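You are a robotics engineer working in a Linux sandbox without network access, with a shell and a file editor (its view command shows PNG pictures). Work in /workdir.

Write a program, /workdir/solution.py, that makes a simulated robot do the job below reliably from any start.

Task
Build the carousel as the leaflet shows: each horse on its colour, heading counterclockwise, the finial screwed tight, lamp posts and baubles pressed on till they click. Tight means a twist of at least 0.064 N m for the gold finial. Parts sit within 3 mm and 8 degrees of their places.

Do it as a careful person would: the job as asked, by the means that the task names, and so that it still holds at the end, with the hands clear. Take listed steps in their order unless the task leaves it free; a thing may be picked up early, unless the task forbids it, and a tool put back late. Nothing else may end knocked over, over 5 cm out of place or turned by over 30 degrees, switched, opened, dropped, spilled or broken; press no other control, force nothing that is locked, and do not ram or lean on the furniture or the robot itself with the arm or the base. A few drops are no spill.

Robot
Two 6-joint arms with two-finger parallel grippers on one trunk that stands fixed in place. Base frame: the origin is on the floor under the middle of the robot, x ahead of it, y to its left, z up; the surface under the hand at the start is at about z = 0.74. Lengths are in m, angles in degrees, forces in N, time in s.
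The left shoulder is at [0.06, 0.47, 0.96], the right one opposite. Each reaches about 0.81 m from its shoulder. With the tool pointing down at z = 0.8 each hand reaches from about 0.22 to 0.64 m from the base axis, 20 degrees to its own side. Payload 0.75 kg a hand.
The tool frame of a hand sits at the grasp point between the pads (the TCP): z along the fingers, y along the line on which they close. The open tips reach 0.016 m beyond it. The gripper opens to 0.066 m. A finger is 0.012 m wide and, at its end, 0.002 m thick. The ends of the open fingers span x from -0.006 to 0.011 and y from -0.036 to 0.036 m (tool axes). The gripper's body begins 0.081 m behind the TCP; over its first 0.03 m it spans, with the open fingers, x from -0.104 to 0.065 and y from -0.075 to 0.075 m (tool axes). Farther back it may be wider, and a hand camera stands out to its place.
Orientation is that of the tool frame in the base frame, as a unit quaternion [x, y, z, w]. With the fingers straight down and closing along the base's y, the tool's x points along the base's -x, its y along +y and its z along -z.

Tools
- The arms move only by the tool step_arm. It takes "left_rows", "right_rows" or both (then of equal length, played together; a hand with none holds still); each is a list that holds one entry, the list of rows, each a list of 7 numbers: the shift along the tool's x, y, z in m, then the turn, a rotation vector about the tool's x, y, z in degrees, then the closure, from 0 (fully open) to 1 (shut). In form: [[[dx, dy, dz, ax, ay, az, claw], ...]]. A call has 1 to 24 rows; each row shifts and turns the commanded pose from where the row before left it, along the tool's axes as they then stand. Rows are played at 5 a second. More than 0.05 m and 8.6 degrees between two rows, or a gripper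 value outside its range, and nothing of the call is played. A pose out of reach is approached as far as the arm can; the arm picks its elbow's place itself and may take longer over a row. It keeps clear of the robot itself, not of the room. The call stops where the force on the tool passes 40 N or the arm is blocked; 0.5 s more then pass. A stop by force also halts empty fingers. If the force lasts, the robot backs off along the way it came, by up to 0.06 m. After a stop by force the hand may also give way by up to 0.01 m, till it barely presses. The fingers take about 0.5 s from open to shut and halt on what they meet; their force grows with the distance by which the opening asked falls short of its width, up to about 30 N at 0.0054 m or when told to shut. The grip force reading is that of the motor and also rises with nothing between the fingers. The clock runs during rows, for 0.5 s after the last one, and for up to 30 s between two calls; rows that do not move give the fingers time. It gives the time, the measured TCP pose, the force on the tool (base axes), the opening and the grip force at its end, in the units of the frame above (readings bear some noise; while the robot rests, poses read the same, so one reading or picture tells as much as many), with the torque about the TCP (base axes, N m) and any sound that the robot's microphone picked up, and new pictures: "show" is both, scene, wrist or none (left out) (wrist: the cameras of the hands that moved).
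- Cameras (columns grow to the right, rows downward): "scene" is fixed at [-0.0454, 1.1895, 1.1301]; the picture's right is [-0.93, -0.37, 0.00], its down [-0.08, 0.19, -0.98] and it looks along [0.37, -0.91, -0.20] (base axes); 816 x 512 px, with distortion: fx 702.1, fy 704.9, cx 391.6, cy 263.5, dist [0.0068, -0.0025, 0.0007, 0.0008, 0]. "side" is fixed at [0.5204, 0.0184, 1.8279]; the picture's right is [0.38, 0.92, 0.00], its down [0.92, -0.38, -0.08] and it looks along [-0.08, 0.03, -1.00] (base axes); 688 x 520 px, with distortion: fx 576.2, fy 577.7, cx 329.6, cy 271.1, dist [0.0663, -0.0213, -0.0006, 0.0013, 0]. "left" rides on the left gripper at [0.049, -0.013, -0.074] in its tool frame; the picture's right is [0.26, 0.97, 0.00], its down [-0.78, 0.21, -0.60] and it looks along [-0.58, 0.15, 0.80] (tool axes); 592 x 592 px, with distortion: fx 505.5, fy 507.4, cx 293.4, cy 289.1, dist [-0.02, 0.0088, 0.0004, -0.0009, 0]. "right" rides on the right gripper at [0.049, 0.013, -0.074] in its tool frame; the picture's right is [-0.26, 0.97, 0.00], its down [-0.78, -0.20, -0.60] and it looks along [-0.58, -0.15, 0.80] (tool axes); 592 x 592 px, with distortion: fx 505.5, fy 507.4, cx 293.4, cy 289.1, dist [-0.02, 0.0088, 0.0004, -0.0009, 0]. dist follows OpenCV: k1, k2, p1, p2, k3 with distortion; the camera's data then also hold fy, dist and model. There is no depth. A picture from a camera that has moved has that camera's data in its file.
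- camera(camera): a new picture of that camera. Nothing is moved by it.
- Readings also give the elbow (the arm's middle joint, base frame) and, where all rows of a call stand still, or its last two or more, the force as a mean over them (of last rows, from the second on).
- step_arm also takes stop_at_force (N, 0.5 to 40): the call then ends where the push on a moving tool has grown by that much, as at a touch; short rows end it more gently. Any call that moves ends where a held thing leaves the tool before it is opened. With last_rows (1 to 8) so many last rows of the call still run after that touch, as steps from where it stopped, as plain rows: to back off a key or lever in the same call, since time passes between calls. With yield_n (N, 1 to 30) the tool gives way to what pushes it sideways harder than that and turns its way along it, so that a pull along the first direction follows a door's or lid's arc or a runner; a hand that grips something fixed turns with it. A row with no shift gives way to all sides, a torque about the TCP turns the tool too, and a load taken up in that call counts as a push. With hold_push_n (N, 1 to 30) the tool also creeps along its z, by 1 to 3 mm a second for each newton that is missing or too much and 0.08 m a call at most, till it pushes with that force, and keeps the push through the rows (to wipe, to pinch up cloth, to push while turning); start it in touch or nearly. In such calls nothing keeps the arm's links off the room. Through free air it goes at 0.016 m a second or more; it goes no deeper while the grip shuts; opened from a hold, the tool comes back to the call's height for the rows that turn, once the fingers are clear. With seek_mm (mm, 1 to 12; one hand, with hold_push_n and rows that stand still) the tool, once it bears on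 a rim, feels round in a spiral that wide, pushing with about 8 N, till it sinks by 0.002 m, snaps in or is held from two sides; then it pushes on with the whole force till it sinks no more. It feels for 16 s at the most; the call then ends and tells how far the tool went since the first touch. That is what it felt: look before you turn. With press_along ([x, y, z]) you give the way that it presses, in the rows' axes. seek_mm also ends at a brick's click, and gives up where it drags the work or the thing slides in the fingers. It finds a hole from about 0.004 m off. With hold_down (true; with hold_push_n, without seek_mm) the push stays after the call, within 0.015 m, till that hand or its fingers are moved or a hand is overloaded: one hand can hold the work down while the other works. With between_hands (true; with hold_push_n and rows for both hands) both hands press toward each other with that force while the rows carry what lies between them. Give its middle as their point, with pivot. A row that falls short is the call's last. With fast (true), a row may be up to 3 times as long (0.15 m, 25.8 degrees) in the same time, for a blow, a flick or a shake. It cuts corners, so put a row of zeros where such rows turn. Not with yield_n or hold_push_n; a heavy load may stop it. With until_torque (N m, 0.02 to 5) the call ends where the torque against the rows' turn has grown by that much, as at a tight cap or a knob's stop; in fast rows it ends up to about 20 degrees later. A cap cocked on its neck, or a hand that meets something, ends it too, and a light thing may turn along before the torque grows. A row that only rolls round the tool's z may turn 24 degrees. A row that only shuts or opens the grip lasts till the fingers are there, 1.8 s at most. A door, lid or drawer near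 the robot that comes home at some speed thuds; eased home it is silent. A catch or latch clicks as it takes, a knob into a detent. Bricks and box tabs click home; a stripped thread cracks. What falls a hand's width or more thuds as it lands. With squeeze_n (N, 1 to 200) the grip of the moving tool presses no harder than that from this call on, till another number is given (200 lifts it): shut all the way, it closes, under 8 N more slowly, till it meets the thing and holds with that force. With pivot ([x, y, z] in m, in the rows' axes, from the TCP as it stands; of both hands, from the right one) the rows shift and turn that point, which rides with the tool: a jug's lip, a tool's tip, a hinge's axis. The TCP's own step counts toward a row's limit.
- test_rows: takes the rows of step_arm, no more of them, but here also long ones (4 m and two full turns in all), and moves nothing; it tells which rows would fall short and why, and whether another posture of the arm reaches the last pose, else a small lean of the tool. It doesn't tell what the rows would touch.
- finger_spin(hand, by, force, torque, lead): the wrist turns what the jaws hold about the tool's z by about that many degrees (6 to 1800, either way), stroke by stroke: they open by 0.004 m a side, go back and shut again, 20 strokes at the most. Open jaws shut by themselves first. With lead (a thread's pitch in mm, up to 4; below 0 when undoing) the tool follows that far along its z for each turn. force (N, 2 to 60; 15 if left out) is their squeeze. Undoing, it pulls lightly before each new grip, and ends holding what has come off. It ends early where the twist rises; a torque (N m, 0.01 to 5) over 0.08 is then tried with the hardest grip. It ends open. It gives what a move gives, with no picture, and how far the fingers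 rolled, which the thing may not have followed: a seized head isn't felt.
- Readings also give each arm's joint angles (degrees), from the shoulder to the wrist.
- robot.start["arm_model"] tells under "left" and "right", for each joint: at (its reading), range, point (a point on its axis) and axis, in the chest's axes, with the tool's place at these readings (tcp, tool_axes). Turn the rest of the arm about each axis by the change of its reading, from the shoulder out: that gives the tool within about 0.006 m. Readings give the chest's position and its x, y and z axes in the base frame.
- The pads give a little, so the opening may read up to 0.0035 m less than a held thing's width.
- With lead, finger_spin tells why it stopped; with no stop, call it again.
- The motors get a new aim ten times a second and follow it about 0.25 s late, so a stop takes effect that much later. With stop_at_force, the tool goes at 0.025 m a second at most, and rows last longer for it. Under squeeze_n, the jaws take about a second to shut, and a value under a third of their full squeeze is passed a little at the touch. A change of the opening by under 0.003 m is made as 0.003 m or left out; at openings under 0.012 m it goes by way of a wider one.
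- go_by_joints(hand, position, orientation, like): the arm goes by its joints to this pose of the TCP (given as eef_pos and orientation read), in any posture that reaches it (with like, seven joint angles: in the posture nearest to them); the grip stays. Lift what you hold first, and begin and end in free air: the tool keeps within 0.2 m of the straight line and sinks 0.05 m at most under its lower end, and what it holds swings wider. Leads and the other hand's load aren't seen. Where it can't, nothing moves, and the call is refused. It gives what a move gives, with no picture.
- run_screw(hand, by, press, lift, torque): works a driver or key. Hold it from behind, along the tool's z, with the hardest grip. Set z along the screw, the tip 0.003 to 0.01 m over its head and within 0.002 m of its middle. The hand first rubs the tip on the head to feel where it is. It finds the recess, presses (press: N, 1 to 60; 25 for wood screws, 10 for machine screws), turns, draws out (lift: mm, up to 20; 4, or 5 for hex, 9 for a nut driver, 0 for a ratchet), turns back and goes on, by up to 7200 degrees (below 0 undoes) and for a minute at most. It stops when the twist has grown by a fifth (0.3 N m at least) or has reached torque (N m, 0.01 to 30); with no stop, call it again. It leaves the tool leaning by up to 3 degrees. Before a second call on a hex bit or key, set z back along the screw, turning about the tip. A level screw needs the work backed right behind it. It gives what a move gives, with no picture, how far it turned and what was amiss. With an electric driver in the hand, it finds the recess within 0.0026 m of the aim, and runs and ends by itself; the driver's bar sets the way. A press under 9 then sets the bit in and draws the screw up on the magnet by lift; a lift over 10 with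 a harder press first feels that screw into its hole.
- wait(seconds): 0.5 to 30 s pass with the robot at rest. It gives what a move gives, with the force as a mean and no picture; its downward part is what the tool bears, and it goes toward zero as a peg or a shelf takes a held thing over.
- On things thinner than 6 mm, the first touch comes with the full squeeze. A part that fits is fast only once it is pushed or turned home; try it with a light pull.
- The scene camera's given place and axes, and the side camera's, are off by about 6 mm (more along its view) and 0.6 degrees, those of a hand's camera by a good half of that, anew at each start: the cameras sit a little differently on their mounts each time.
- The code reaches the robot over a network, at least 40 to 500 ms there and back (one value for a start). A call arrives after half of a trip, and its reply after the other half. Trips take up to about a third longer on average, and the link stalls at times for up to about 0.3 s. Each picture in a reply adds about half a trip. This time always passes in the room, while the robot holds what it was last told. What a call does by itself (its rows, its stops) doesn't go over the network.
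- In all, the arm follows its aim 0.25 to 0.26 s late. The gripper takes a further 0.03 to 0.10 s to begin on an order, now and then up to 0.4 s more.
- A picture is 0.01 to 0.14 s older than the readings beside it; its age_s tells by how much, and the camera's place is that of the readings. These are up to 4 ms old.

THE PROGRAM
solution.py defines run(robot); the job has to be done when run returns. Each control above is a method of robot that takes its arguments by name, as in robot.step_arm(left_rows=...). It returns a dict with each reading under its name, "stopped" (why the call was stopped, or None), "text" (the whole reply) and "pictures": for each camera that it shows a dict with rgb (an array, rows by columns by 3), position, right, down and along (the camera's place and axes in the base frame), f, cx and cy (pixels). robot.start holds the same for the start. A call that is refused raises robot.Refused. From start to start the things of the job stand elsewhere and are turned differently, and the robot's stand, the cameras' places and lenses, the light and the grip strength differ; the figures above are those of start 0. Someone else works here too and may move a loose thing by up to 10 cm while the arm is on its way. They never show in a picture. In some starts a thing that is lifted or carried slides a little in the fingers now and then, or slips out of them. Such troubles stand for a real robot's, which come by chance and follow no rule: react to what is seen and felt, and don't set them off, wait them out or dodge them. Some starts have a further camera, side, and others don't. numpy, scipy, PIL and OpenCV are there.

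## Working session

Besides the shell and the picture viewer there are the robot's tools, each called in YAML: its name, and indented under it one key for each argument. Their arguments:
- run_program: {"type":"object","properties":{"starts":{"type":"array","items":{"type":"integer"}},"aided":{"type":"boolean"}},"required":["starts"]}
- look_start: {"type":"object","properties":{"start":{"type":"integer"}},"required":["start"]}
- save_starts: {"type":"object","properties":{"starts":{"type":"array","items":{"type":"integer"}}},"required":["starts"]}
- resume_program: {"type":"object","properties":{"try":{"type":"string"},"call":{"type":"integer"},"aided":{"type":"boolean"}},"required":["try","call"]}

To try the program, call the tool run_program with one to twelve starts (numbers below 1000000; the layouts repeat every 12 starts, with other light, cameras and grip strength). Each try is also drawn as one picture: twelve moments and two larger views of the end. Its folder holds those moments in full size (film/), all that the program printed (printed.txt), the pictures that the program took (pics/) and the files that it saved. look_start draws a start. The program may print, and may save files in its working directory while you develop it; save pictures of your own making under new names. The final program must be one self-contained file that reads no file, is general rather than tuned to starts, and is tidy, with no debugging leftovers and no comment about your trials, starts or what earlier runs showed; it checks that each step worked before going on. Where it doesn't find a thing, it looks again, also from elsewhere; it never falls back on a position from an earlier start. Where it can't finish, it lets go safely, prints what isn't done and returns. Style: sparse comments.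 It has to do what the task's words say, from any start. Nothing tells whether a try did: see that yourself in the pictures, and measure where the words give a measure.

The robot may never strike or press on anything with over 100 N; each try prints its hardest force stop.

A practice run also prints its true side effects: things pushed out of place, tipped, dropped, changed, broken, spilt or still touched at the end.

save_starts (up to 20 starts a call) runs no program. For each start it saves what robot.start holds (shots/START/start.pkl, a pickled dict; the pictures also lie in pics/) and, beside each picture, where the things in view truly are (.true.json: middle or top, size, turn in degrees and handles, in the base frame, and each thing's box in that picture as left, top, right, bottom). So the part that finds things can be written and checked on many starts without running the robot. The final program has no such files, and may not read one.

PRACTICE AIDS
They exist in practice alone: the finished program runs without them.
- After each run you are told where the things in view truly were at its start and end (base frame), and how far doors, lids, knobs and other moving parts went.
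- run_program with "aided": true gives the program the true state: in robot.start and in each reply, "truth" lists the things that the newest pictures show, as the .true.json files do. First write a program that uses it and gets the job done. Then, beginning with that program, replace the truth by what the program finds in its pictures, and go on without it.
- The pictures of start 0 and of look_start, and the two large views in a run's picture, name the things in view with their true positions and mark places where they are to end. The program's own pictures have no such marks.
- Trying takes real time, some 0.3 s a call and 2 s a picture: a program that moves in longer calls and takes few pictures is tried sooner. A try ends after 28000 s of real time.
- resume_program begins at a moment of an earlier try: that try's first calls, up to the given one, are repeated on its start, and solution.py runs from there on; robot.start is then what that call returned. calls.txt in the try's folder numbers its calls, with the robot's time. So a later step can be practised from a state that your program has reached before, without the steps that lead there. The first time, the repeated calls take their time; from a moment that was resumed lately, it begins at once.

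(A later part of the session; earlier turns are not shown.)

```bash
cd /workdir && cat src/64_grips.py src/66_raking.py
```

```text
# ---------------------------------------------------------------- grips

SLANTS = np.array([0, 15, 25, 33, 40, 47, 54, 62, 75, 90, 105, 120, 135, -15, -25, -33, -40, -47, -54, -62, -75, -90,
                   -105, -120, -135]) * DEG
SLANT_COSTS = np.where(np.abs(SLANTS) > 80 * DEG, np.inf, 0.5 * SLANTS ** 2)
SPIN_STEP = 7.5 * DEG
SPINS = turn(Z, np.arange(48) * SPIN_STEP)
FINGER_ROOM, RELEASE_ROOM, HOVER, LINE_UP = np.array([11, 5, 35, 12]) * MM
HOP_COST = 3.0


def holds(kind, lying=False):
    """For each slant of the fingers against a part's axis, the part's pose in the hand that pinches it.

    At positive slants the camera is above the fingers when the part is upright."""
    sin, cos = np.abs(np.sin(SLANTS)), np.cos(SLANTS)
    depth = kind.width / 2 if kind not in HORSES else 6 * MM if lying else 20 * MM
    beyond = np.minimum(8 * MM * sin, depth - MM - PAD_HALF * np.abs(cos))
    height = kind.grip_height - PAD_HALF * (1 - sin) * np.sign(cos)
    return shift(*PAD_END) @ turn(Y, np.pi - SLANTS) @ shift(np.sign(SLANTS) * beyond, 0, -height)


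def grips(kind, poses):
    """The hand's pose for each pose of a part, slant and spin."""
    return np.reshape([pose @ SPINS @ inv(holds(kind, pose[2, 2] < 0.8))[:, None] for pose in poses],
                      (-1, len(SLANTS), len(SPINS), 4, 4))


def levelled(kind, pose):
    """A round part's pose, turned about its axis till its y axis is level."""
    return pose if kind.period else pose @ turn(Z, np.arctan2(-pose[2, 1], -pose[2, 0]))


def effort(arm, tools, terrain, opening, rise=HOVER / 2):
    """A cost for working at each of these tool poses, which are reached from above; infinite where it cannot be."""
    shape, tools = tools.shape[:-2], tools.reshape(-1, 4, 4)
    cost = np.where(tools[:, 2, 2] < 0.1, 0, np.inf)
    q = arm.joints(tools)
    cost += arm.cost(q) + 0.3 * arm.cost(arm.joints(raised(tools, rise), q))
    good = np.isfinite(cost)
    good[good] = terrain.clears(tools[good], opening)
    good[good] = terrain.spares(arm, q[good])
    cost[good] += 1.0 * ~terrain.clears(tools[good], opening, 3 * MM)
    cost[good] += 0.6 * (terrain.headroom(tools[good], BODY_POINTS, 20 * MM) < 5 * MM)
    return np.where(good, cost, np.inf).reshape(shape)


def alike(kind, costs):
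    """The least of the costs of spins that give the same grip."""
    return costs.reshape(*costs.shape[:-1], -1, round(kind.period / SPIN_STEP) or 1).min(-2)


def symmetries(kind):
    return SPINS[::round(kind.period / SPIN_STEP) or 1]


def attitudes(azimuths, leans, spins):
    """Turns of the tool in which its fingers close about level."""
    azimuth, lean, spin = combos(azimuths, leans, spins) * DEG
    poses = turn(Z, azimuth) @ turn(Y, np.pi - lean) @ turn(Z, spin)
    return poses[np.abs(poses[:, 2, 1]) < 0.4]


def odd_grips(part, turns, depths):
    """Yields sets of grips with these turns that do for moving a part: tool poses, their opening and their costs."""
    skews = np.arcsin(np.minimum(np.abs(turns[:, :3, 1] @ part.pose[:3, 2]), 1))
    for height, width, least, greatest in part.kind.pinches:
        for most, depth in itertools.product((greatest,) if least else (8 * DEG, greatest), depths):
            chosen = (skews >= least) & (skews <= most)
            tools = shift(*apply(part.pose, [(0, 0, height)])[0]) @ turns[chosen] @ shift(-PAD_END[0], 0, -depth * MM)
            costs = 2 * np.minimum(skews[chosen], 0.6) + 3 * np.abs(tools[:, 2, 1]) + 0.5 * tools[:, 2, 2] + 0.2 * depth - 1.6
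            if len(tools):
                yield tools, width + 8 * MM + 15 * MM * np.sin(most - least), costs


def any_grip(part, arm, terrain):
    """The best of the odd grips: its cost, the tool's pose and the opening."""
    best = np.inf, None, None
    turns = attitudes(range(0, 360, 10), range(0, 60, 5), range(0, 360, 10))
    for tools, opening, costs in odd_grips(part, turns, (10.5, 13)):
        costs = costs + effort(arm, tools, terrain, opening)
        if costs.min() < best[0]:
            best = costs.min(), tools[costs.argmin()], opening
    return best


def efforts(kind, poses, arms, terrain, room, rise=HOVER / 2):
    """The effort for each arm, pose of a part, slant and spin."""
    return np.array([effort(arm, grips(kind, poses), terrain, kind.width + room, rise) for arm in arms])


def best_grip(part, arms, terrain, ahead=0.0, onward=(0.5, 0.5)):
    """The cheapest grip on a part: its cost, the arm, the tool's pose and the opening.

    `ahead` holds the costs that follow each arm, slant and spin, `onward` those that follow each arm's odd grips."""
    kind, options = part.kind, []
    pose = levelled(kind, part.pose)
    tools = grips(kind, [pose])[0]
    for room, penalty in ((FINGER_ROOM, 0), (7 * MM, 0.7)):
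        costs = efforts(kind, pose[None], arms, terrain, room)[:, 0] + ahead + 6 * np.abs(tools[..., 2, 1]) + penalty
        side, slant, spin = np.unravel_index(costs.argmin(), costs.shape)
        options.append((costs.min(), arms[side], tools[slant, spin], kind.width + room))
    for arm, later in zip(arms, onward):
        if min(option[0] for option in options) > later + 1.5:
            cost, tool, opening = any_grip(part, arm, terrain)
            options.append((cost + later, arm, tool, opening))
    return min(options, key=lambda option: option[0])


def best_pose(arm, poses, terrain, room, extra=0.0, rise=HOVER / 2):
    """Of these poses for the part in the hand and their equals, the cheapest: its cost, index and pose."""
    if not len(poses):
        return np.inf, None, None
    poses = poses[:, None] @ symmetries(arm.part.kind)
    costs = effort(arm, poses @ inv(arm.hold), terrain, arm.opening + room, rise) + np.reshape(extra, (-1, 1))
    index = np.unravel_index(costs.argmin(), costs.shape)
    return costs[index], index[0], poses[index]


def free_spots(radius, arms, terrain):
    """Places on free, level ground near either arm and between them."""
    heights = terrain.heights
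    level = np.abs(heights - ground(FLOOR_PLAN)) + cv2.morphologyEx(heights, cv2.MORPH_GRADIENT, disc_mask(1)) < MM
    level[tuple(cells(TRAY_SOCKETS).T)] = False
    level &= FLOOR_PLAN[..., 0] > -0.29
    spare = CELL * cv2.distanceTransform(np.uint8(level & (heights < -0.02)), cv2.DIST_L2, 3) - radius
    fair = np.where(spare > 8 * MM, np.minimum(spare, 0.045), -9) - 0.03 * norm(FLOOR_PLAN - (-0.1, 0), axis=2)
    off = np.array([np.abs(norm(FLOOR_PLAN - arm.base[:2, 3], axis=2) - 0.48) for arm in arms])
    scores = [fair - 0.3 * remoteness for remoteness in (*off, off.max(0))]
    return [FLOOR_PLAN[np.unravel_index(score.argmax(), score.shape)] for score in scores if score.max() > -1]


def resting_places(part, arms, terrain):
    """Poses in which a part can be put down: standing, and lying if it lies now."""
    kind, lying = part.kind, part.pose[2, 2] < 0.8
    attitudes = list(turn(Z, np.arange(0, kind.period or 1e-6, 30 * DEG)))
    if lying and kind is not CANOPY:
        spin = np.arctan2(part.pose[2, 1], -part.pose[2, 0])
        attitudes += list(turn(Z, np.arange(0, 360, 30) * DEG) @ turn(Y, kind.rests[1]) @ turn(Z, spin))
    spots = free_spots(kind.shape.radius if lying or kind is CANOPY else 20 * MM, arms, terrain)
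    places = [shift(*spot) @ attitude @ shift(z=-kind.shape.middle[2]) for spot in spots for attitude in attitudes]
    return dropped(kind.shape, np.reshape(places, (-1, 4, 4)))


class Route:
    """The cheapest way to get a part to one of the goals, by putting it down and taking it anew where need be."""

    def __init__(self, part, goals, arms, terrain):
        kind = part.kind
        self.places = resting_places(part, arms, terrain)
        rests = alike(kind, efforts(kind, self.places, arms, terrain, FINGER_ROOM))
        ahead = alike(kind, efforts(kind, goals, arms, terrain, RELEASE_ROOM, kind.mouth + LINE_UP)).min(1)
        ahead = ahead + SLANT_COSTS[:, None]
        wobbly = (self.places[:, 2, 2] > 0.9) * (kind is POST) * 2.0
        for _ in range(3):
            self.worth = (rests + ahead[:, None]).min((0, 2, 3), initial=np.inf) + HOP_COST + wobbly
            ahead = np.minimum(ahead, (rests + self.worth[:, None, None]).min(1, initial=np.inf))
        tilting = np.abs(self.places[:, 2, 2] - part.pose[2, 2])
        onward = (rests.min((2, 3)) + self.worth + 10 * tilting).min(1, initial=np.inf) + 1
        self.cost, self.arm, self.tool, self.opening = best_grip(
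            part, arms, terrain, np.tile(ahead, len(SPINS) // ahead.shape[2]), onward)


def longest_stroke(arm, pose, hold, terrain):
    """The longest row of hand poses that turns the finial clockwise where it stands."""
    tools = np.tile(pose @ SPINS[::-1] @ inv(hold), (2, 1, 1))
    costs, q = effort(arm, tools, terrain, FINIAL.width + FINGER_ROOM), arm.joints(tools)
    best, first = slice(0, 0), 0
    for last in range(len(tools)):
        if costs[last] > 2.5:
            first = last + 1
        elif np.abs(q[last] - q[last - 1]).max() > 20 * DEG:
            first = last
        if best.stop - best.start < last + 1 - first <= 22:
            best = slice(first, last + 1)
    return tools[best]

# ---------------------------------------------------------------- pushing parts out of corners

PUSH_LENGTHS = np.array([12, 22, 34]) * MM
PUSH_GRID = combos(*[np.arange(-36, 37) * 4 * MM] * 2).T
RAKE_GAP, RAKE_HALVES = 4 * MM, np.array([8, 5]) * MM
RAKE_CORNERS = np.r_[combos((-8, 8), (-5, 5), [0]).T, combos((-22, 22), (-6, 6), [30]).T] * MM


class Raking:
    """Plans the pushes that bring a part to where a hand gets at it, from every spot near it.

    A bauble goes where it is pushed; the other parts roll square to their axis or slide along it."""

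    def __init__(self, part, arms, terrain):
        self.part, self.terrain = part, terrain
        points = apply(part.pose, part.shape.points[:150])
        self.body = points - np.r_[part.middle[:2], points[:, 2].min()]
        spots = part.middle[:2] + PUSH_GRID[np.argsort(norm(PUSH_GRID, axis=1))]
        spots = np.c_[spots, ground(spots)]
        bodies = np.float32(spots[:, None]) + np.float32(self.body)
        sunk = (terrain.height(bodies, 0) > bodies[..., 2] + 2.5 * MM) & (norm(bodies[..., :2] - KEY_SPOT, axis=2) > 13 * MM)
        self.spots = spots[np.r_[True, ~sunk[1:].any(1) & (spots[1:, 2] < 0)]]
        self.axle = part.kind is not BAUBLE and abs(part.pose[2, 2]) < 0.8
        self.headings = np.arctan2(*part.pose[1::-1, 2]) * self.axle + np.arange(0, 360, 90 if self.axle else 15) * DEG
        self.ahead = turn(Z, self.headings)[:, None, :3, 0]
        self.backs = RAKE_GAP - (self.body @ self.ahead[:, 0].T).min(0)
        ends, tolls = self.outcomes()
        blocked = np.where(self.roomy(), 0, np.inf)
        distance = np.min([norm(self.spots[:, :2] - arm.base[:2, 3], axis=1) for arm in arms], 0)
        self.worth = 10 * distance + 14 * ~self.easy(arms)
        for _ in range(12):
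            self.costs = tolls + self.worth[ends].mean(0)
            self.worth = np.minimum(self.worth, (self.costs + blocked).min((1, 2)))

    def outcomes(self):
        """For each stray, spot, heading and length of a push the spot where it ends, and what the push costs."""
        spots, tree = self.spots, cKDTree(self.spots[:, :2])
        moves = self.ahead[..., :2] * PUSH_LENGTHS[:, None]
        strays = turn(Z, np.array([-1, 0, 1]) * (6 if self.axle else 13) * DEG)[:, :2, :2] * [[[1]], [[1.15]], [[1]]]
        rubs, ends = tree.query(spots[:, None, None, :2] + (moves @ strays[:, None])[:, None])
        halfway = tree.query(spots[:, None, None, :2] + moves / 2)[0]
        perched = (ground(spots[:, None] + self.body[self.body[:, 2] < 1.5 * MM]) != spots[:, 2:]).mean(1)
        falls = spots[:, None, None, 2] - spots[ends, 2]
        tolls = np.maximum(rubs + halfway - 5.6 * MM, 0) / (2 * MM) + 4 * perched[ends] + 5 * (falls > 0) + 30 * (falls < 0)
        return ends, 1 + tolls.mean(0)

    def rakes(self, heading, quarter, aside):
        """Poses of the rake behind a part at the origin, and whether it would meet the part from there."""
        broad = quarter % 2
        poses = turn(Z, self.headings[heading]) @ shift(-self.backs[heading] - RAKE_HALVES[broad], aside * MM, RAKE_GAP)
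        meets = np.abs(aside) * MM < RAKE_HALVES[1 - broad] - 2.5 * MM + 15 * MM * self.axle * (heading % 2)
        return poses @ turn(Z, quarter * 90 * DEG), meets

    def roomy(self):
        """For each spot, heading and length, whether there is room for the corners of the rake."""
        free = np.zeros((len(self.spots), len(self.headings), len(PUSH_LENGTHS)), bool)
        for heading, quarter, aside in itertools.product(range(len(self.headings)), (0, 1), (-15, -5, 0, 5, 15)):
            pose, meets = self.rakes(heading, quarter, aside)
            if meets:
                path = np.r_[0, PUSH_LENGTHS + RAKE_GAP][:, None, None] * self.ahead[heading] + apply(pose, RAKE_CORNERS)
                path = np.float32(self.spots[:, None, None]) + np.float32(path)
                clear = (self.terrain.height(path, 4.5 * MM) < path[..., 2] - MM).all(2)
                free[:, heading] |= np.logical_and.accumulate(clear, 1)[:, 1:]
        return free

    def easy(self, arms):
        """For each spot, whether a hand would get at the part there."""
        offsets = self.spots - self.spots[0]
        probes = offsets[(np.abs(wrap(offsets[:, :2], 12 * MM)) < MM).all(1)]
        good = np.zeros(len(probes), bool)
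        turns = attitudes(self.headings[0] / DEG + np.arange(0, 360, 22.5), (20, 35, 47), (0, 180))
        for arm, (tools, opening, costs) in itertools.product(arms, odd_grips(self.part, turns, [10.5])):
            costs = costs + effort(arm, shift(*probes[~good].T)[:, None] @ tools, self.terrain, opening)
            good[~good] = costs.min(1) < 3.5
        return good[cKDTree(probes).query(offsets, 2)[1]].all(1)

    def pushes(self, rake):
        """The best next pushes with the foot of the shape `rake`: its first poses, their shifts and their costs."""
        options = combos(range(len(self.headings)), range(len(PUSH_LENGTHS)), range(4), (-15, -5, -2, 0, 2, 5, 15))
        heading, length, quarter, aside = options.astype(int)
        starts, good = self.rakes(heading, quarter, aside)
        starts, shifts = shift(*self.spots[0]) @ starts, self.ahead[heading, 0] * (PUSH_LENGTHS[length, None] + RAKE_GAP)
        for share in np.linspace(0, 1, 5):
            good[good] = self.terrain.headroom(shift(*share * shifts[good].T) @ starts[good], rake.points, 3 * MM) > MM
        costs = 4 * self.costs[0, heading, length] + 0.8 * (1 - quarter % 2) + 0.1 * np.abs(aside)
        good &= costs < costs[good].min(initial=np.inf) + 5
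        return starts[good], shifts[good], costs[good]
```

```bash
cd /workdir && cat src/70_bench.py src/80_hands.py
```

```text
# ---------------------------------------------------------------- the bench as the robot knows it

WORK_AREA = (np.abs(SEARCH_AREA[..., :2] - (-0.06, 0)) < (0.27, 0.56)).all(2)
ON_DECK = norm(SEARCH_AREA[..., :2], axis=2) < DECK_RADIUS
SWEEPS = ([(0.13, 0.02), (0.1, 0.17), (0.1, 0.34), (-0.04, 0.42), (-0.19, 0.36), (-0.03, 0.22), (-0.19, 0.15), (-0.17, -0.02)],
          [(0.12, 0.09), (0.12, 0.26), (0.04, 0.46), (-0.13, 0.48), (-0.25, 0.3), (-0.11, 0.28), (-0.1, 0.1), (-0.26, 0.05)])
DECK_IN_PLACE = DECK, np.eye(4)
RESTING_SPREAD = 6, 6, 1.5, 2, 2, 15


class Part:
    """One of the things to be fitted; its pose is the last one known."""

    def __init__(self, kind):
        self.kind, self.shape, self.pose, self.state = kind, kind.shape, None, MISSING

    @property
    def middle(self):
        return apply(self.pose, [self.shape.middle])[0]


class Bench:
    """Both arms, the parts and the fixed things around them."""

    def __init__(self, robot):
        self.robot = robot
        self.arms = [Arm(robot, side) for side in ("left", "right")]
        self.parts = [Part(kind) for kind in SEARCH_ORDER for _ in range(4 if kind in (POST, BAUBLE) else 1)]
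        self.clutter = np.zeros_like(WORK_AREA)
        self.scenery = np.float32(np.maximum(0.06, TABLE_Z + 1.9 * (FLOOR_PLAN[..., 0] - 0.15)))

    def those(self, state, *kinds):
        return [part for part in self.parts if part.state == state and (not kinds or part.kind in kinds)]

    def things(self, *without):
        """The (shape, pose) pairs of the deck and of the parts that lie about or are fitted."""
        return [DECK_IN_PLACE] + [(p.shape, p.pose) for p in self.those(LOOSE) + self.those(FITTED) if p not in without]

    def around(self, point):
        return [part for part in self.those(LOOSE) if norm(part.middle - point) < part.shape.radius + 5 * MM]

    def terrain(self, *without):
        return Terrain(self.scenery, self.things(*without))

    def other(self, arm):
        return self.arms[arm is self.arms[0]]

    def nearer(self, point):
        return min(self.arms, key=lambda arm: norm(arm.base[:2, 3] - point[:2]))

    def surroundings(self, arm):
        other = self.other(arm)
        return Terrain(self.scenery, self.things(), limbs(other) + burden(other))

    def move(self, arm, q):
        """Takes an arm to a posture, round the parts and the other arm."""
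        travel(arm, q, self.surroundings(arm))

    def move_to_best(self, arm, postures, costs):
        """Takes an arm to the cheapest of these postures that it can get to; gives its index."""
        for _ in range(min(len(postures), 4)):
            index = costs.argmin()
            try:
                self.move(arm, postures[index])
                return index
            except NoWay:
                costs = costs + 9 * bell((postures - postures[index]) * JOINT_WEIGHTS, 15 * DEG)
        raise NoWay(f"the {arm.side} camera cannot be brought there")

    def park(self, arm):
        if np.abs(arm.q - PARKED).max() > 6 * DEG:
            self.move(arm, PARKED)

    def open_wide(self, arm):
        """Opens an empty hand, where there is room for that."""
        if arm.claw and not arm.part:
            if not self.terrain().clears(arm.tool()[None], FULL_OPENING, 3 * MM)[0]:
                self.park(arm)
            arm.rest(2, FULL_OPENING)

    def look_at(self, arm, target, distance, sight=DOWN, margin=0.03):
        """Takes a picture of a point, from as near to this line of sight as the arm can."""
        self.park(self.other(arm))
        self.open_wide(arm)
        q, sights, cost = viewpoints(arm, target, distance * np.array([0.85, 1, 1.15]), self.terrain(), margin)
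        cost += 6 * (cast(target - 5 * MM * DOWN, -sights, self.things(*self.around(target)))[0] < distance)
        self.move_to_best(arm, q, cost + 8 * norm(sights - sight, axis=1) ** 2 + 0.2 * norm(q - arm.q, axis=1))
        view = arm.look()
        view.screens += burden(arm)
        return view

    def look_round(self, arm, shots):
        """Pictures for those of the shots (arguments of look_at) that the arm gets to."""
        views = []
        for shot in shots:
            with suppress(NoWay):
                views.append(self.look_at(arm, *shot))
        if not views:
            raise NoWay(f"the {arm.side} camera cannot be brought there")
        return views

    def find_deck(self, arm):
        for target in ((0, 0, 0), (0, 0.15, 0), (0, -0.15, 0), (-0.12, 0, 0), (-0.12, 0.25, 0), (-0.12, -0.25, 0)):
            view = self.look_at(arm, np.array(target), 0.34, margin=0.07)
            guess = spot_deck(view, 0.3, np.arange(0, 360, 10) * DEG)
            sighting = guess is not None and sight_deck(view, guess)
            if sighting:
                arm.stand = inv(guess) @ arm.stand
                arm.calibrate(view.q, *sighting)
                return view
        raise Trouble("the carousel's deck is not to be seen")

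    def calibrate(self, arm, count=10):
        """Looks at the deck from postures that differ as much as they can; gives the views."""
        views = [self.find_deck(arm)]
        terrain, visited = self.terrain(), [arm.q]
        while len(views) < count:
            if len(visited) > 2 * count:
                raise Trouble("the deck is not seen well enough")
            margin = 0.06 if len(views) < 4 else 0.025
            q, sights, cost = viewpoints(arm, np.zeros(3), (0.17, 0.22, 0.28, 0.34), terrain, margin)
            novelty = norm((q[:, None] - visited) * (3, 2, 1.5, 1, 1, 0.8), axis=2).min(1)
            cost = 0.3 * cost + 0.12 * norm(q - arm.q, axis=1) + 9 * (sights[:, 2] > -0.55) - novelty
            visited.append(q[self.move_to_best(arm, q, cost)])
            view = arm.look()
            guess = spot_deck(view, 0.07, np.arange(-8, 9, 4) * DEG)
            sighting = guess is not None and sight_deck(view, guess)
            if sighting:
                arm.calibrate(view.q, *sighting)
                views.append(view)
        for view in views:
            arm.locate(view)
        return views

    def sweep(self, arm, spots):
        """Pictures of this arm's half of the bench."""
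        return self.look_round(arm, [(np.array([x, -arm.signs[0] * y, TRAY_Z]), 0.3) for x, y in spots])

    def bareness(self, views):
        for view in views:
            view.cover([DECK_IN_PLACE])
        return poll(SEARCH_AREA, views, [WOOD, GREY])

    def platform(self):
        """A height map of what the arms stand on."""
        left, right = (arm.base[:3, 3] for arm in self.arms)
        ahead = (FLOOR_PLAN - left[:2]) @ unit(np.cross(left - right, -DOWN))[:2]
        beside = np.minimum(norm(FLOOR_PLAN - left[:2], axis=2), norm(FLOOR_PLAN - right[:2], axis=2))
        return np.select([beside < 0.125, ahead < 0.13], [left[2], left[2] - 0.11], TABLE_Z)

    def map_scenery(self, views):
        """Whatever wide thing hides the table, and is neither deck nor canopy, counts as a steep mound."""
        known = norm(SEARCH_AREA[..., :2], axis=2) < 0.105
        for canopy in self.those(LOOSE, CANOPY):
            known |= norm(SEARCH_AREA[..., :2] - canopy.pose[:2, 3], axis=2) < 0.09
        clutter = cv2.morphologyEx(np.uint8((self.bareness(views) < 0.4) & ~known), cv2.MORPH_OPEN, disc_mask(7))
        clutter |= np.maximum.accumulate(clutter * (SEARCH_AREA[..., 0] > TRAY_HIGH[0]))
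        self.clutter = cv2.dilate(clutter, disc_mask(1)) > 0
        wide = cv2.resize(np.uint8(self.clutter), FLOOR_PLAN.shape[1::-1], interpolation=cv2.INTER_NEAREST)
        mound = 0.01 * wide + 2.2 * CELL * cv2.distanceTransform(wide, cv2.DIST_L2, 3)
        mound = np.minimum(mound, np.where(FLOOR_PLAN[..., 0] > TRAY_HIGH[0], 0.35, 0.11))
        self.scenery = np.float32(np.max([ground(FLOOR_PLAN), TABLE_Z + mound, self.platform()], 0))
        stamp(self.scenery, TRAY, np.eye(4))

    def seek(self, views, kinds=SEARCH_ORDER):
        """Looks in these views for the missing parts, first off the deck and then on it."""
        bare = self.bareness(views)
        busy = (cv2.dilate(np.uint8(bare < 0.5), disc_mask(2)) > 0) & ~self.clutter
        for on_deck, kind in itertools.product((False, True), kinds):
            missing, things = self.those(MISSING, kind), self.things()
            if missing:
                area = ON_DECK if on_deck else WORK_AREA & (bare < 0.3 if kind is CANOPY else busy)
                for view in views:
                    view.cover(things[on_deck:])
                for part, pose in zip(missing, search(kind, views, things, len(missing), area, on_deck)):
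                    part.pose, part.state = pose, LOOSE

    def sight(self, part, views, least=0.4):
        """Sets a part's pose right by close views."""
        kind, things = part.kind, self.things(part)
        for view in views:
            view.cover(not_behind(things, view.pose[:3, 3], apply(part.pose, part.shape.points[:80])))
        near = climb(part.shape, part.pose[None], views)[0][0]
        fits = [refine(kind, start, views, things, anchored(kind, start, RESTING_SPREAD), (12, 7, 4, 3, 2))
                for start in (part.pose, near, *look_alikes(kind, near))]
        pose, quality = best_fit([(fits[0][0], fits[0][1] + 0.04), *fits])
        if quality < least:
            part.state = MISSING
            raise Trouble(f"the {kind.name} is not where it was")
        part.pose = right_way_round(kind, facing(kind.period * (kind not in COLUMNS), part.pose, pose), views)
        part.state = LOOSE

    def review(self, views):
        """Counts those loose parts as missing whose places these views show without them."""
        for part in self.those(LOOSE):
            near = [view for view in views if view.holds(view.project(apply(part.pose, part.shape.points[:20]))).all()]
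            for view in near:
                view.cover(self.things(part))
            near = [view for view in near if view.shows(view.project(apply(part.pose, part.shape.points[:40]))).mean() > 0.7]
            if near and likeness(part.shape, climb(part.shape, part.pose[None], near[:3])[0][:1], near[:3])[0] < 0.15:
                part.state = MISSING

    def survey(self):
        """Calibrates the arms and finds the parts and the things around them."""
        views = []
        for arm in self.arms:
            views += self.calibrate(arm) + self.sweep(arm, SWEEPS[0])
        self.map_bench(views)
        if self.those(MISSING):
            self.map_bench(views + [view for arm in self.arms for view in self.sweep(arm, SWEEPS[1])])

    def map_bench(self, views):
        self.seek(views, [CANOPY])
        self.map_scenery(views)
        self.seek(views)

    def find(self):
        """Looks for the missing parts: about where they were, then all over the bench."""
        views = []
        for part in self.those(MISSING):
            if part.state == MISSING and part.pose is not None:
                spot = np.r_[part.middle[:2], ground(part.middle)]
                near = self.look_round(self.nearer(spot), [(spot, 0.25, unit(DOWN + (x, y, 0)))
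                                                           for x, y in ((-0.2, 0), (0.3, 0.6), (0.3, -0.6))])
                self.review(near)
                with suppress(Trouble):
                    self.sight(part, near, 0.6)
                self.seek(near)
                views += near
        for spots in SWEEPS:
            if self.those(MISSING):
                views += [view for arm in self.arms for view in self.sweep(arm, spots)]
                self.review(views)
                self.seek(views)

# ---------------------------------------------------------------- picking up and putting down

HELD_SPREAD = 3, 0.5, 3, 3, 10, 3
PINCH = shift(PAD_END[0], 0, 10 * MM)


def clamped(shape, hold, opening):
    """A part's pose in the hand once the pads have centred it and set its axis square to them or along them."""
    axis, lengthwise = hold[:3, 2], abs(opening + MM - 2 * shape.middle[2]) < 3 * MM
    squaring = twist(np.r_[0, 0, 0, between(axis, axis * ((0, 1, 0) if lengthwise else (1, 0, 1)))])
    hold = PINCH @ squaring @ inv(PINCH) @ hold
    return shift(y=-apply(hold, [shape.middle])[0, 1]) @ hold


class Hands(Bench):
    """Picks parts up, measures how they sit in the hand and puts them down."""

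    def measure(self, part, pose, views, spread=(3, 3, 3, 5, 5, 5)):
        """Fits a part to close views, from about this pose; gives the pose and how good it is."""
        kind, things = part.kind, self.things(part)
        spread = (*spread[:5], 0.7) if kind in COLUMNS else spread
        starts = pose @ turn(Z, np.array([0, -6, 6] if kind is CANOPY else [0]) * DEG)
        return best_fit(refine(kind, start, views, things, anchored(kind, start, spread), (10, 6, 4, 3, 2, 2))
                        for start in starts)

    def square_up(self, column, pose, views, trust=0.15):
        """A column's pose with the turn of its square ends measured anew."""
        turned = squared(column.kind, pose, views, self.things(column), trust)
        return self.measure(column, turned, views, (1, 1, 1, 2, 2, 2))[0]

    def examine(self, column):
        """Finds out how the square ends of a loose column are turned."""
        if socketed(column.pose):
            column.pose = shift(*column.pose[:3, 3])
            return
        arm, end = self.nearer(column.middle), column.pose[:3, 3]
        toward = unit(column.pose[:2, 2] + 0.3 * (end - arm.base[:3, 3])[:2])
        views = self.look_round(arm, [(end, 0.18, unit(turn(Z, side * 40 * DEG)[:3, :2] @ toward + 0.5 * DOWN), 0.02)
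                                      for side in (-1, 1)])
        self.sight(column, views)
        column.pose = self.square_up(column, column.pose, views, 0)

    def lookout(self, arm, tool):
        """A posture short of a grip from which the camera sees the part."""
        tools = raised(tool @ shift(z=-0.04), np.arange(0.01, 0.12, 0.01))
        q = arm.joints(tools, arm.joints(tool))
        free = self.terrain().passes(arm, q, 12 * MM) & (norm(arm.tool(q) - tools, axis=(1, 2)) < 0.02)
        if not free.any():
            raise Trouble("there is no room above the part")
        return q[free.argmax()]

    def grasp(self, arm, part, tool, opening):
        """Takes a part with this pose of the hand and lifts it; False if a close look shows that it lies otherwise."""
        self.park(self.other(arm))
        self.open_wide(arm)
        self.move(arm, self.lookout(arm, tool))
        known, middle = part.pose, shift(*part.shape.middle)
        self.sight(part, [arm.look()])
        if (norm(gap(known @ middle, part.pose @ middle).reshape(2, 3), axis=1) > (5 * MM, 10 * DEG)).any():
            return False
        tool = part.pose @ inv(known) @ tool
        above = max(arm.tool()[2, 3] - tool[2, 3], 0.02)
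        arm.glide(raised(tool, above), raised(tool, 15 * MM), opening=opening)
        arm.poise(raised(tool, 5 * MM), PAD_END, 2 * MM, 2)
        arm.land(tool)
        arm.confirm(tool, 3 * MM)
        hold = inv(arm.tool()) @ part.pose
        arm.rest(5, 0)
        arm.part, arm.hold, part.state = part, clamped(part.shape, hold, arm.opening), HELD
        arm.lift(above)
        if part.kind not in HORSES:
            self.feel_hold(arm)
        elif arm.opening > 5 * MM:
            raise Trouble("the fingers have missed the horse's pole")
        return True

    def refit_hold(self, arm, views, fit):
        """Measures how the part sits in the hand, even if it has slid or swung there; False if it is not made out."""
        fits = [fit(arm.held())]
        if fits[0][1] < 0.6:
            x, z, swing = RANDOM.normal(0, (5 * MM, 5 * MM, 25 * DEG), (1500, 3)).T
            poses = arm.tool() @ PINCH @ shift(x, 0, z) @ turn(Y, swing) @ inv(PINCH) @ arm.hold
            fits += [fit(pose) for pose in poses[np.argsort(-likeness(arm.part.shape, poses, views))[:3]]]
        pose, quality = best_fit([(fits[0][0], fits[0][1] + 0.03), *fits])
        if quality > 0.35:
            arm.hold = inv(arm.tool()) @ pose
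        return quality > 0.35

    def feel_hold(self, arm):
        """Measures the hold with the hand's own camera."""
        view, kind = arm.look(), arm.part.kind
        view.cover([])
        self.refit_hold(arm, [view], lambda start: refine(
            kind, start, [view], [], anchored(kind, start, HELD_SPREAD, arm.tool() @ PINCH), (16, 10, 6, 4, 3)))

    def hover(self, arm, tool):
        """Brings a hand over this pose, as high as suits the arm."""
        self.park(self.other(arm))
        heights = np.linspace(HOVER, LINE_UP, 5)
        q = arm.joints(raised(tool, heights), arm.joints(tool))
        self.move(arm, q[np.argmin(np.minimum(arm.cost(q), 9) - 40 * heights)])

    def let_go(self, arm, pose, state):
        arm.slacken()
        width, terrain = max(arm.opening + MM, arm.part.kind.width), self.terrain()
        roomy = terrain.clears(raised(arm.tool(), 4 * MM)[None], width + FINGER_ROOM)[0]
        arm.release(pose, state)
        arm.rest(3, width + (FINGER_ROOM if roomy else RELEASE_ROOM))
        arm.lift(HOVER, pace=0.01)

    def put_down(self, arm, pose, state=LOOSE):
        tool = pose @ inv(arm.hold)
        self.hover(arm, tool)
        arm.poise(raised(tool, 7 * MM), PAD_END, 2 * MM, 2)
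        arm.land(raised(tool, -3 * MM))
        arm.confirm(raised(tool, -MM), 10 * MM)
        self.let_go(arm, pose, state)

    def set_aside(self, arm):
        """Puts the part in this hand down in the open: at rest if that can be done, or else to be looked for."""
        part, terrain = arm.part, self.terrain()
        part.pose = arm.held()
        places = resting_places(part, self.arms, terrain)
        cost, _, place = best_pose(arm, places, terrain, FINGER_ROOM, 2.0 * (part.kind is POST) * places[:, 2, 2])
        if np.isfinite(cost):
            return self.put_down(arm, place)
        attitudes = turn(Z, np.arange(0, 360, 30) * DEG)[:, None] @ [part.pose, turn(Y, np.pi) @ arm.hold]
        attitudes[..., :3, 3] = 0
        places = [shift(*spot) @ attitudes for spot in free_spots(part.shape.radius, self.arms, terrain)]
        places = dropped(part.shape, np.reshape(places, (-1, 4, 4)) @ shift(*-part.shape.middle))
        places = raised(places, np.array([[0], [5], [10]]) * MM).reshape(-1, 4, 4)
        cost, _, place = best_pose(arm, places, terrain, FINGER_ROOM, 300 * apply(places, [part.shape.middle])[:, 0, 2])
        if not np.isfinite(cost):
            raise Trouble(f"there is no place to put the {part.kind.name} down")
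        self.put_down(arm, place, MISSING)
        self.find()

    def fetch(self, part, goals):
        """Ends with the part in a hand that can bring it to one of the goals; gives that arm."""
        for _ in range(7):
            terrain = self.terrain(part)
            route = Route(part, goals, self.arms, terrain)
            if part.state != LOOSE or not np.isfinite(route.cost):
                raise Trouble(f"no hand can bring the {part.kind.name} to its place")
            if self.grasp(route.arm, part, route.tool, route.opening):
                direct = best_pose(route.arm, goals, terrain, RELEASE_ROOM, rise=part.kind.mouth + LINE_UP)[0]
                onward, _, place = best_pose(route.arm, route.places, terrain, FINGER_ROOM, route.worth)
                if np.isfinite(direct) and direct < onward + 1:
                    return route.arm
                if np.isfinite(onward):
                    self.put_down(route.arm, place)
                else:
                    self.set_aside(route.arm)
        raise Trouble(f"the {part.kind.name} does not come into a useful grip")
```

```bash
cd /workdir && cat src/85_fitting.py; cat dev/h.py
```

```text
# ---------------------------------------------------------------- fitting parts

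AIM_SPOTS = combos(*[np.arange(-2, 2.01, 0.1) * MM] * 2).T
TENON_TURNS = np.array([0, 0, 3, -3, 5.5, -5.5]) * DEG
THUMB_GAP, THREAD = 5 * MM, 6 * MM
FINIAL_OPENING, FINIAL_SQUEEZE, FINIAL_TORQUE = FINIAL.width + FINGER_ROOM, 14, 0.08


class Seat:
    """The place of a part on the deck, or on the part that carries it."""

    def __init__(self, offset, carrier=None):
        self.offset, self.carrier = offset, carrier

    @property
    def base(self):
        return (self.carrier.shape, self.carrier.pose) if self.carrier else DECK_IN_PLACE

    @property
    def pose(self):
        return self.base[1] @ self.offset


class Fitter(Hands):
    """Sets parts into their seats with one hand while the other hand's camera watches."""

    def watch_posts(self, watcher, points):
        """Postures from which the free arm's camera sees these points, their costs and the costs of pairing them."""
        blockers, middle = self.things() + limbs(self.other(watcher)), points.mean(0)
        q, sights, cost = viewpoints(watcher, middle, (0.15, 0.18, 0.22, 0.27), self.surroundings(watcher), 22 * MM)
        eyes = (watcher.tool(q) @ watcher.mount)[:, :3, 3]
        hidden = np.mean([cast(p, unit(eyes - p), blockers)[0] < norm(eyes - p, axis=1) for p in points], 0)
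        cost = 0.3 * cost + 8 * hidden + 10 * norm(eyes - middle, axis=1) + 8 * (sights[:, 2] + 0.5) ** 2
        level = unit(sights[:, :2])
        return q, cost, 4 * (level @ level.T) ** 2 + 0.1 * norm(q - q[:, None], axis=2)

    def witness(self, watcher):
        view = watcher.look()
        view.screens += limbs(self.other(watcher))[:3]
        view.cover([])
        return view

    def register(self, views, seat):
        """Sets the poses of these views right by the thing that bears the seat."""
        if seat.carrier and seat.carrier.kind is CANOPY:
            seat.carrier.pose = self.measure(seat.carrier, seat.carrier.pose, views, (1, 1, 0.3, 1, 1, 5))[0]
        shape, pose = seat.base
        others = [thing for thing in self.things() if thing[0] is not shape] + sum(map(burden, self.arms), [])
        stiffness = np.diag(np.repeat([1 / (1.5 * MM), 1 / (0.5 * DEG)], 3) ** 2)
        for view in views:
            seen, view.met, _, _ = fit_shape(shape, pose, [view], lambda p: (stiffness, gap(p, pose)), others, (10, 6, 4, 3, 2, 2))
            view.pose = pose @ inv(seen) @ view.pose
            view.screens = [(screen, pose @ inv(seen) @ place) for screen, place in view.screens]
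        return views

    def watch(self, watcher, points, seat):
        """Two views of these points from different sides."""
        self.open_wide(watcher)
        q, cost, pairing = self.watch_posts(watcher, points)
        partners = (cost + pairing).min(1, initial=np.inf)
        first = self.move_to_best(watcher, q, cost + partners + 1e-3 * norm(q - watcher.q, axis=1))
        view = self.witness(watcher)
        self.move_to_best(watcher, q, cost + pairing[first])
        return self.register([view, self.witness(watcher)], seat)

    def approach(self, arm, seat):
        kind = arm.part.kind
        cost, _, goal = best_pose(arm, seat.pose[None], self.terrain(), 2 * MM, rise=kind.mouth + LINE_UP)
        if not np.isfinite(cost):
            raise Trouble(f"the {kind.name} cannot be brought to its place in this grip")
        self.hover(arm, raised(goal, kind.mouth) @ inv(arm.hold))

    def line_up(self, arm, seat):
        """Holds the part just over its seat and has the other hand measure how it sits; gives its goal."""
        part, mouth = arm.part, arm.part.kind.mouth
        arm.glide(raised(facing(part.kind.period, arm.held(), seat.pose), mouth + LINE_UP) @ inv(arm.hold))
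        views = self.watch(self.other(arm), apply(seat.pose, [(0, 0, mouth + z * MM) for z in (0, 12, 24)]), seat)
        if not self.refit_hold(arm, views, lambda start: self.measure(part, start, views)):
            raise Trouble(f"the {part.kind.name} does not sit well in the hand")
        if part.kind in COLUMNS:
            arm.hold = inv(arm.tool()) @ self.square_up(part, arm.held(), views)
        return facing(part.kind.period, arm.held(), seat.pose)

    def peck(self, arm, goal):
        """Sets the part lightly on the likeliest spots, one after the other, till it sinks in."""
        mouth, foot = raised(goal, arm.part.kind.mouth), arm.hold[:3, 3]
        depth = np.clip(0.45 * arm.part.kind.mouth, 2.8 * MM, 4.5 * MM)
        bite = min(0.76 * depth, 0.6 * arm.part.kind.mouth)
        arm.poise(raised(mouth, 4 * MM) @ inv(arm.hold), foot, 0.8 * MM, 3)
        odds, drift = bell(AIM_SPOTS, 0.5 * MM), np.zeros(2)
        for angle in TENON_TURNS * (arm.part.kind in COLUMNS):
            spot = AIM_SPOTS[cv2.GaussianBlur(odds.reshape(41, 41), (0, 0), 3).argmax()]
            arm.land(shift(*spot - drift, -depth) @ mouth @ turn(Z, angle) @ inv(arm.hold))
            offset = (arm.held() - mouth)[:3, 3]
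            if -bite - 0.2 * MM < offset[2] < 2.2 * MM - depth:
                arm.play([arm.aim + arm.give(1.5 * DOWN, foot)] * 2)
            if (arm.held() - mouth)[2, 3] < -bite:
                return True
            drift += 0.4 * (offset[:2] - spot)
            odds *= 1 - 0.9 * bell(AIM_SPOTS - offset[:2], 0.33 * MM)
        return False

    def enter(self, arm, seat):
        """Gets the part into its seat, as far as it goes without force; gives the pose that it has when home."""
        kind = arm.part.kind
        self.approach(arm, seat)
        for _ in range(6):
            goal = self.line_up(arm, seat)
            if norm(gap(arm.held(), goal)[3:]) > 7 * DEG:
                arm.lift(LINE_UP)
                self.approach(arm, seat)
            elif self.peck(arm, goal):
                views, held = self.register([self.witness(self.other(arm))], seat), arm.held()
                pose, quality = refine(kind, held, views, self.things(), anchored(kind, held, (1, 1, 3, 4, 4, 1)))
                goal = facing(0, held, shift(*(held - goal)[:2, 3]) @ goal)
                entered = quality > 0.3 and (pose - seat.pose)[2, 3] < max(kind.mouth - 1.2 * MM, 1.2 * MM)
                if entered and self.sink(arm, goal):
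                    return goal
        raise Trouble(f"the {kind.name} does not go in")

    def sink(self, arm, goal):
        """Slides a part down into its seat; False if it sticks."""
        for height in np.arange(0, arm.part.kind.mouth, 12 * MM)[::-1]:
            arm.glide(raised(goal, height) @ inv(arm.hold), pace=4 * MM)
            if (arm.held() - goal)[2, 3] > height + 12 * MM:
                break
        arm.play([arm.aim + arm.give(2 * DOWN, arm.hold[:3, 3])] * 2)
        return (arm.held() - goal)[2, 3] < 5 * MM

    def clicks(self):
        return sum("snap" in sound for arm in self.arms for sound in arm.sounds)

    def press(self, arm, point, floor, clicks):
        """Presses harder and harder with a point of the tool, till there is one more click or it sinks to the floor."""
        aim = arm.aim
        for force in range(6, 40, 3):
            if self.clicks() > clicks or apply(arm.tool(), [point])[0, 2] < floor:
                break
            arm.play([aim + arm.give(force * DOWN, point)] * 2)

    def thumb(self, part):
        """Presses a part home with the fingertips on its top."""
        top, clicks = raised(part.pose, 2 * part.shape.middle[2] - MM), self.clicks()
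        corners = shift(*PAD_END) @ shift(-5 * MM * np.clip(SLANTS / (15 * DEG), -1, 1))
        tools = top @ SPINS @ inv(corners @ turn(Y, np.pi - SLANTS))[:, None]
        costs = np.array([effort(arm, tools, self.terrain(part), THUMB_GAP) for arm in self.arms]) + 3 * SLANT_COSTS[:, None]
        if not np.isfinite(costs.min()):
            raise Trouble(f"no hand gets at the top of the {part.kind.name}")
        side, slant, spin = np.unravel_index(costs.argmin(), costs.shape)
        arm, tool, point = self.arms[side], tools[slant, spin], corners[slant, :3, 3]
        self.hover(arm, tool)
        arm.rest(4, THUMB_GAP)
        arm.poise(raised(tool, 6 * MM), point, 0.8 * MM)
        arm.land(raised(tool, -2 * MM))
        self.press(arm, point, top[2, 3] - 9 * MM, clicks)
        arm.slacken()
        arm.lift(HOVER)

    def inspect(self, part, seat):
        """Measures a part that has been let go; gives how far it is from its seat, as a nudge."""
        watcher = min(self.arms, key=lambda arm: -norm(arm.tool()[:2, 3] - part.pose[:2, 3]))
        views = self.watch(watcher, apply(part.pose, part.shape.points[:5]), seat)
        part.pose, quality = self.measure(part, part.pose, views, (1.5, 1.5, 2, 4, 4, 5))
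        if quality < 0.35:
            part.state = MISSING
            raise Trouble(f"the {part.kind.name} is not in its place")
        if part.kind is LOWER:
            part.pose = self.square_up(part, part.pose, views)
        middle = shift(*part.shape.middle)
        return gap(facing(part.kind.period, part.pose, seat.pose) @ middle, part.pose @ middle)

    def screw(self, finial, seat):
        """Turns the finial down till it withstands the torque."""
        terrain, home = self.terrain(finial), raised(upright(seat.pose), -THREAD)
        arm, tools = max(((arm, longest_stroke(arm, raised(home, 2 * MM), hold, terrain))
                          for hold in holds(FINIAL)[::-1] for arm in self.arms), key=lambda stroke: len(stroke[1]))
        if len(tools) < 5:
            raise Trouble("no hand can turn the finial")
        start = raised(tools[0], finial.pose[2, 3] - home[2, 3])
        arm.rest(2, FINIAL_OPENING)
        self.hover(arm, start)
        arm.poise(raised(start, 8 * MM), PAD_END, 1.5 * MM, 3)
        arm.land(start)
        arm.confirm(start, 3 * MM)
        try:
            self.wind(arm, finial, home, tools)
        finally:
            arm.rest(2, FINIAL_OPENING, squeeze_n=200)
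            arm.lift(HOVER)

    def wind(self, arm, finial, home, tools):
        """Turns stroke by stroke, first with open fingers, till the torque twice in a row is well over that of free turning.

        The fingers squeeze so lightly that they slide on the finial before its thread is harmed."""
        bits = np.array_split(np.arange(1, len(tools)), round(len(tools) / 6))
        free, firm, late = [[] for _ in bits], 0, 0.0
        for count in range(int(11 * len(SPINS) / len(tools))):
            pose, quality = self.measure(finial, finial.pose, [self.witness(arm)], (1.5, 1.5, 2, 2, 2, 2))
            if quality < 0.35:
                raise Trouble("the finial is not to be seen")
            left = np.clip(pose[2, 3] - home[2, 3], 0, THREAD)
            finial.pose, stroke, low = raised(home, left), raised(tools, left - MM), left < 1.5 * MM
            late += low * len(tools) / len(SPINS)
            if count:
                arm.rest(4, 0, squeeze_n=FINIAL_SQUEEZE + 4 * np.clip(late // 1.2 - 1, 0, 2))
                if abs(arm.opening - 23 * MM) > 2.4 * MM:
                    raise Trouble("the fingers have missed the finial")
            for bit, torques in zip(bits, free):
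                arm.glide(*stroke[bit])
                if count and low:
                    firm = (firm + 1) * (arm.wrench[5] > np.median(torques) + FINIAL_TORQUE)
                else:
                    torques.append(arm.wrench[5])
                if firm == 2:
                    return
            arm.rest(2, FINIAL_OPENING, squeeze_n=200)
            arm.glide(*raised(stroke[::-1], MM))
        raise Trouble("the finial does not get tight")
"""full dev runs with traces (out.txt: every call; ev.txt: events) and checkpoints ck_<time>.pkl"""
from x import *
import lib, traceback, resource, io
SHARED={f'k{i}':k for i,k in enumerate(SEARCH_ORDER)}; SHARED.update({f's{i}':k.shape for i,k in enumerate(SEARCH_ORDER)})
class Stop(BaseException): pass
class P(pickle.Pickler):
    def persistent_id(s,o):
        if isinstance(o,Log): return 'robot'
        if isinstance(o,(Kind,Shape)): return next((n for n,v in SHARED.items() if v is o),None)
        if isinstance(o,dict) and 'time_s' in o: return 'reply'
def save_ck(b,tag):
    t=now(b)
    with open('ck_%06.1f.pkl'%t,'wb') as f: P(f).dump((b,RANDOM.bit_generator.state))
    return t
def load_ck(path,robot):
    class U(pickle.Unpickler):
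        def persistent_load(s,n): return robot if n=='robot' else robot.start if n=='reply' else SHARED[n]
    b,st_=U(open(path,'rb')).load(); RANDOM.bit_generator.state=st_
    for a in b.arms: a.__dict__.setdefault('mishaps',[])
    b.scenery=np.float32(np.maximum(b.scenery,b.platform())); return b
def now(b): return max(a.reply['time_s'] for a in b.arms)
def mm(p): return '(%s)'%','.join('%.1f'%v for v in np.ravel(p)/MM)
def short(k): return k.name.replace('lamp ','').replace(' column','').replace(' horse','H')
TRUE={}
NAME={k:n for n,k in KINDS.items()}
def tru(b,part,pose=None):
    """error of the believed pose against the latest truth"""
    pose=part.pose if pose is None else pose
    if pose is None or b.O is None: return ''
    c=apply(pose,[mid(NAME[part.kind])])[0]; T=[t for t in TRUE.get('last',[]) if t['name']==NAME[part.kind]]
    if not T: return ' [no truth]'
    t=min(T,key=lambda t:norm(np.array(t['centre'])-b.O-c)); e=np.array(t['centre'])-b.O-c
    return ' [true-%s tilt%d yaw%d vs tilt%d yaw%d]'%(mm(e),t['tilt'],t['yaw'],np.arccos(np.clip(pose[2,2],-1,1))/DEG,np.arctan2(pose[1,0],pose[0,0])/DEG)
def instrument(b,cap,wall,until):
    EV=open('ev.txt','w',buffering=1); t0=time.time(); C=type(b); depth=[0]; b_troubles=[0]
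    def ev(s): line='%4d t%.0f %s%s'%(b.robot.n,now(b),' '*depth[0],s); EV.write(line+'\n'); print('#',s)
    lib.ev=ev
    hook(b); note=Arm.note
    def n3(arm,reply):
        note(arm,reply)
        if reply.get('truth') and reply.get('pictures'): TRUE['last']=reply['truth']
        if reply.get('heard'): ev('HEARD %s'%reply['heard'])
        if reply['stopped']: ev('STOPPED %s %s'%(callers(),reply['stopped']))
        if time.time()-t0>wall: raise Stop('wall time')
    Arm.note=n3
    def wrap_(name,before=None,after=None,cls=C):
        f=getattr(cls,name)
        def g(s,*a,**k):
            if before: ev(name+' '+before(s,*a,**k)); depth[0]+=1
            try: r=f(s,*a,**k)
            finally: depth[0]-=bool(before)
            if after: ev(name+' -> '+after(r,s,*a,**k))
            return r
        setattr(cls,name,g)
    def stepping(s,kind,*a):
        if until is not None and s.done>=until: raise Stop('until')
        return '%d %s ck=%.1f cpu%.0f wall%.0f mem%d'%(s.done,short(kind),save_ck(s,'step'),time.process_time(),time.time()-t0,resource.getrusage(0).ru_maxrss/1024)
    def listing(s): return ' '.join('%s%s'%(short(p.kind),'?' if p.state==MISSING else '(%d,%d,t%d)'%(*p.middle[:2]/MM,np.arccos(np.clip(p.pose[2,2],-1,1))/DEG)) for p in s.parts if p.state in(LOOSE,MISSING))
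    wrap_('step',stepping); wrap_('make_way',lambda s:'ck=%.1f'%save_ck(s,''))
    wrap_('map_bench',None,lambda r,s,v:'%d views cpu%.0f %s'%(len(v),time.process_time(),listing(s)))
    wrap_('find',lambda s:' '.join(short(p.kind) for p in s.those(MISSING)),None)
    wrap_('seek',None,lambda r,s,*a:'missing '+' '.join(short(p.kind) for p in s.those(MISSING)))
    wrap_('grasp',lambda s,arm,p,t,o:'%s %s %s %s op%.0f'%(short(p.kind),mm(p.middle),arm.side[0],desc(t),o/MM))
    wrap_('sight',None,lambda r,s,p,v,*a:mm(p.middle)+tru(s,p))
    wrap_('feel_hold',None,lambda r,s,arm:'op%.1f'%(arm.opening/MM)+tru(s,arm.part,arm.held()))
    wrap_('line_up',None,lambda r,s,arm,seat:desc(arm.tool())+tru(s,arm.part,arm.held()))
    wrap_('peck',None,lambda r,s,arm,g,**k:'%s %s'%(r,mm((arm.held()-g)[:3,3])))
    wrap_('press',None,lambda r,s,arm,p,f,c:'clicks+%d z-floor %.1f F%s'%(s.clicks()-c,(apply(arm.tool(),[p])[0,2]-f)/MM,np.round(arm.wrench[:3])))
    wrap_('sink',None,lambda r,s,arm,g:'%s %s'%(r,mm((arm.held()-g)[:3,3])))
    wrap_('inspect',None,lambda r,s,p,seat:'%s %s'%(mm(r[:3]),np.round(r[3:]/DEG,1))+tru(s,p))
    wrap_('wind',lambda s,arm,f,h,t:'%s n%d %s'%(arm.side,len(t),desc(t[0])),lambda r,s,arm,f,h,t:'z%.1f'%(f.pose[2,3]/MM))
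    glide=Arm.glide; tq=[]
    def g2(arm,*a,**k):
        who=sys._getframe(1); glide(arm,*a,**k)
        if who.f_code.co_name=='wind':
            if arm.opening<.03 or not who.f_locals['count']: tq.append('%.2f'%arm.wrench[5])
            if len(a)==len(who.f_locals['tools']) or who.f_locals['firm']: ev('stroke left%.1f M %s'%(who.f_locals['left']/MM,' '.join(tq))); tq.clear()
    Arm.glide=g2
    wrap_('put_down',lambda s,arm,pose,*a:'%s tilt%d %s'%(mm(pose[:3,3]),np.arccos(np.clip(pose[2,2],-1,1))/DEG,a))
    for n in('rake','open_up','move_aside','thumb','examine'): wrap_(n,lambda s,p:short(p.kind)+mm(p.middle))
    wrap_('set_aside',lambda s,arm:arm.side); wrap_('recover',lambda s:''); wrap_('withdraw',lambda s:'')
    wrap_('calibrate',None,lambda r,s,arm,*a:'%s n%d err%s'%(arm.side,len(r),np.round(arm.errors[:6]/DEG,1)))
    init=Trouble.__init__
    def ti(s,*a):
        init(s,*a); names=[f.name for f in traceback.extract_stack() if '/src/' in f.filename]
        ev('TROUBLE %s @ %s'%(a[0],' '.join(names[-6:])))
    Trouble.__init__=ti
    rec=C.recover
    def rec2(s):
        b_troubles[0]+=1
        if b_troubles[0]>cap: raise Stop('too many troubles')
        return rec(s)
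    C.recover=rec2
    return ev
def origin(robot):
    import os
    return np.array([.525,Y0.get(int(os.getcwd().split('start')[-1])%12,0),.79])
def go(robot,cap=8,wall=7000,until=None,ck=None,job=None):
    out=sys.stdout; sys.stdout=open('out.txt','w',buffering=1); log=Log(robot)
    if ck:
        b=load_ck('/workdir/runs/'+ck,log); b.survey=lambda:None
    else: b=Builder(log); b.O=origin(robot)
    ev=instrument(b,cap,wall,until); res='ok'
    try:
        if job: job(b)
        elif ck:
            del b.survey
            if not b.done: b.persist(b.make_way)
            for step in STEPS[b.done:]: b.persist(b.step,*step); b.done+=1
        else: b.build()
        if not job: b.withdraw()
    except (Stop,Trouble) as e: res='END %s'%e
    except Exception: res='EXC '+traceback.format_exc()[-700:]
    ev(res+' cpu%.0f'%time.process_time()); print('done',b.done,'t%.0f'%now(b),res[-200:],file=out)
```

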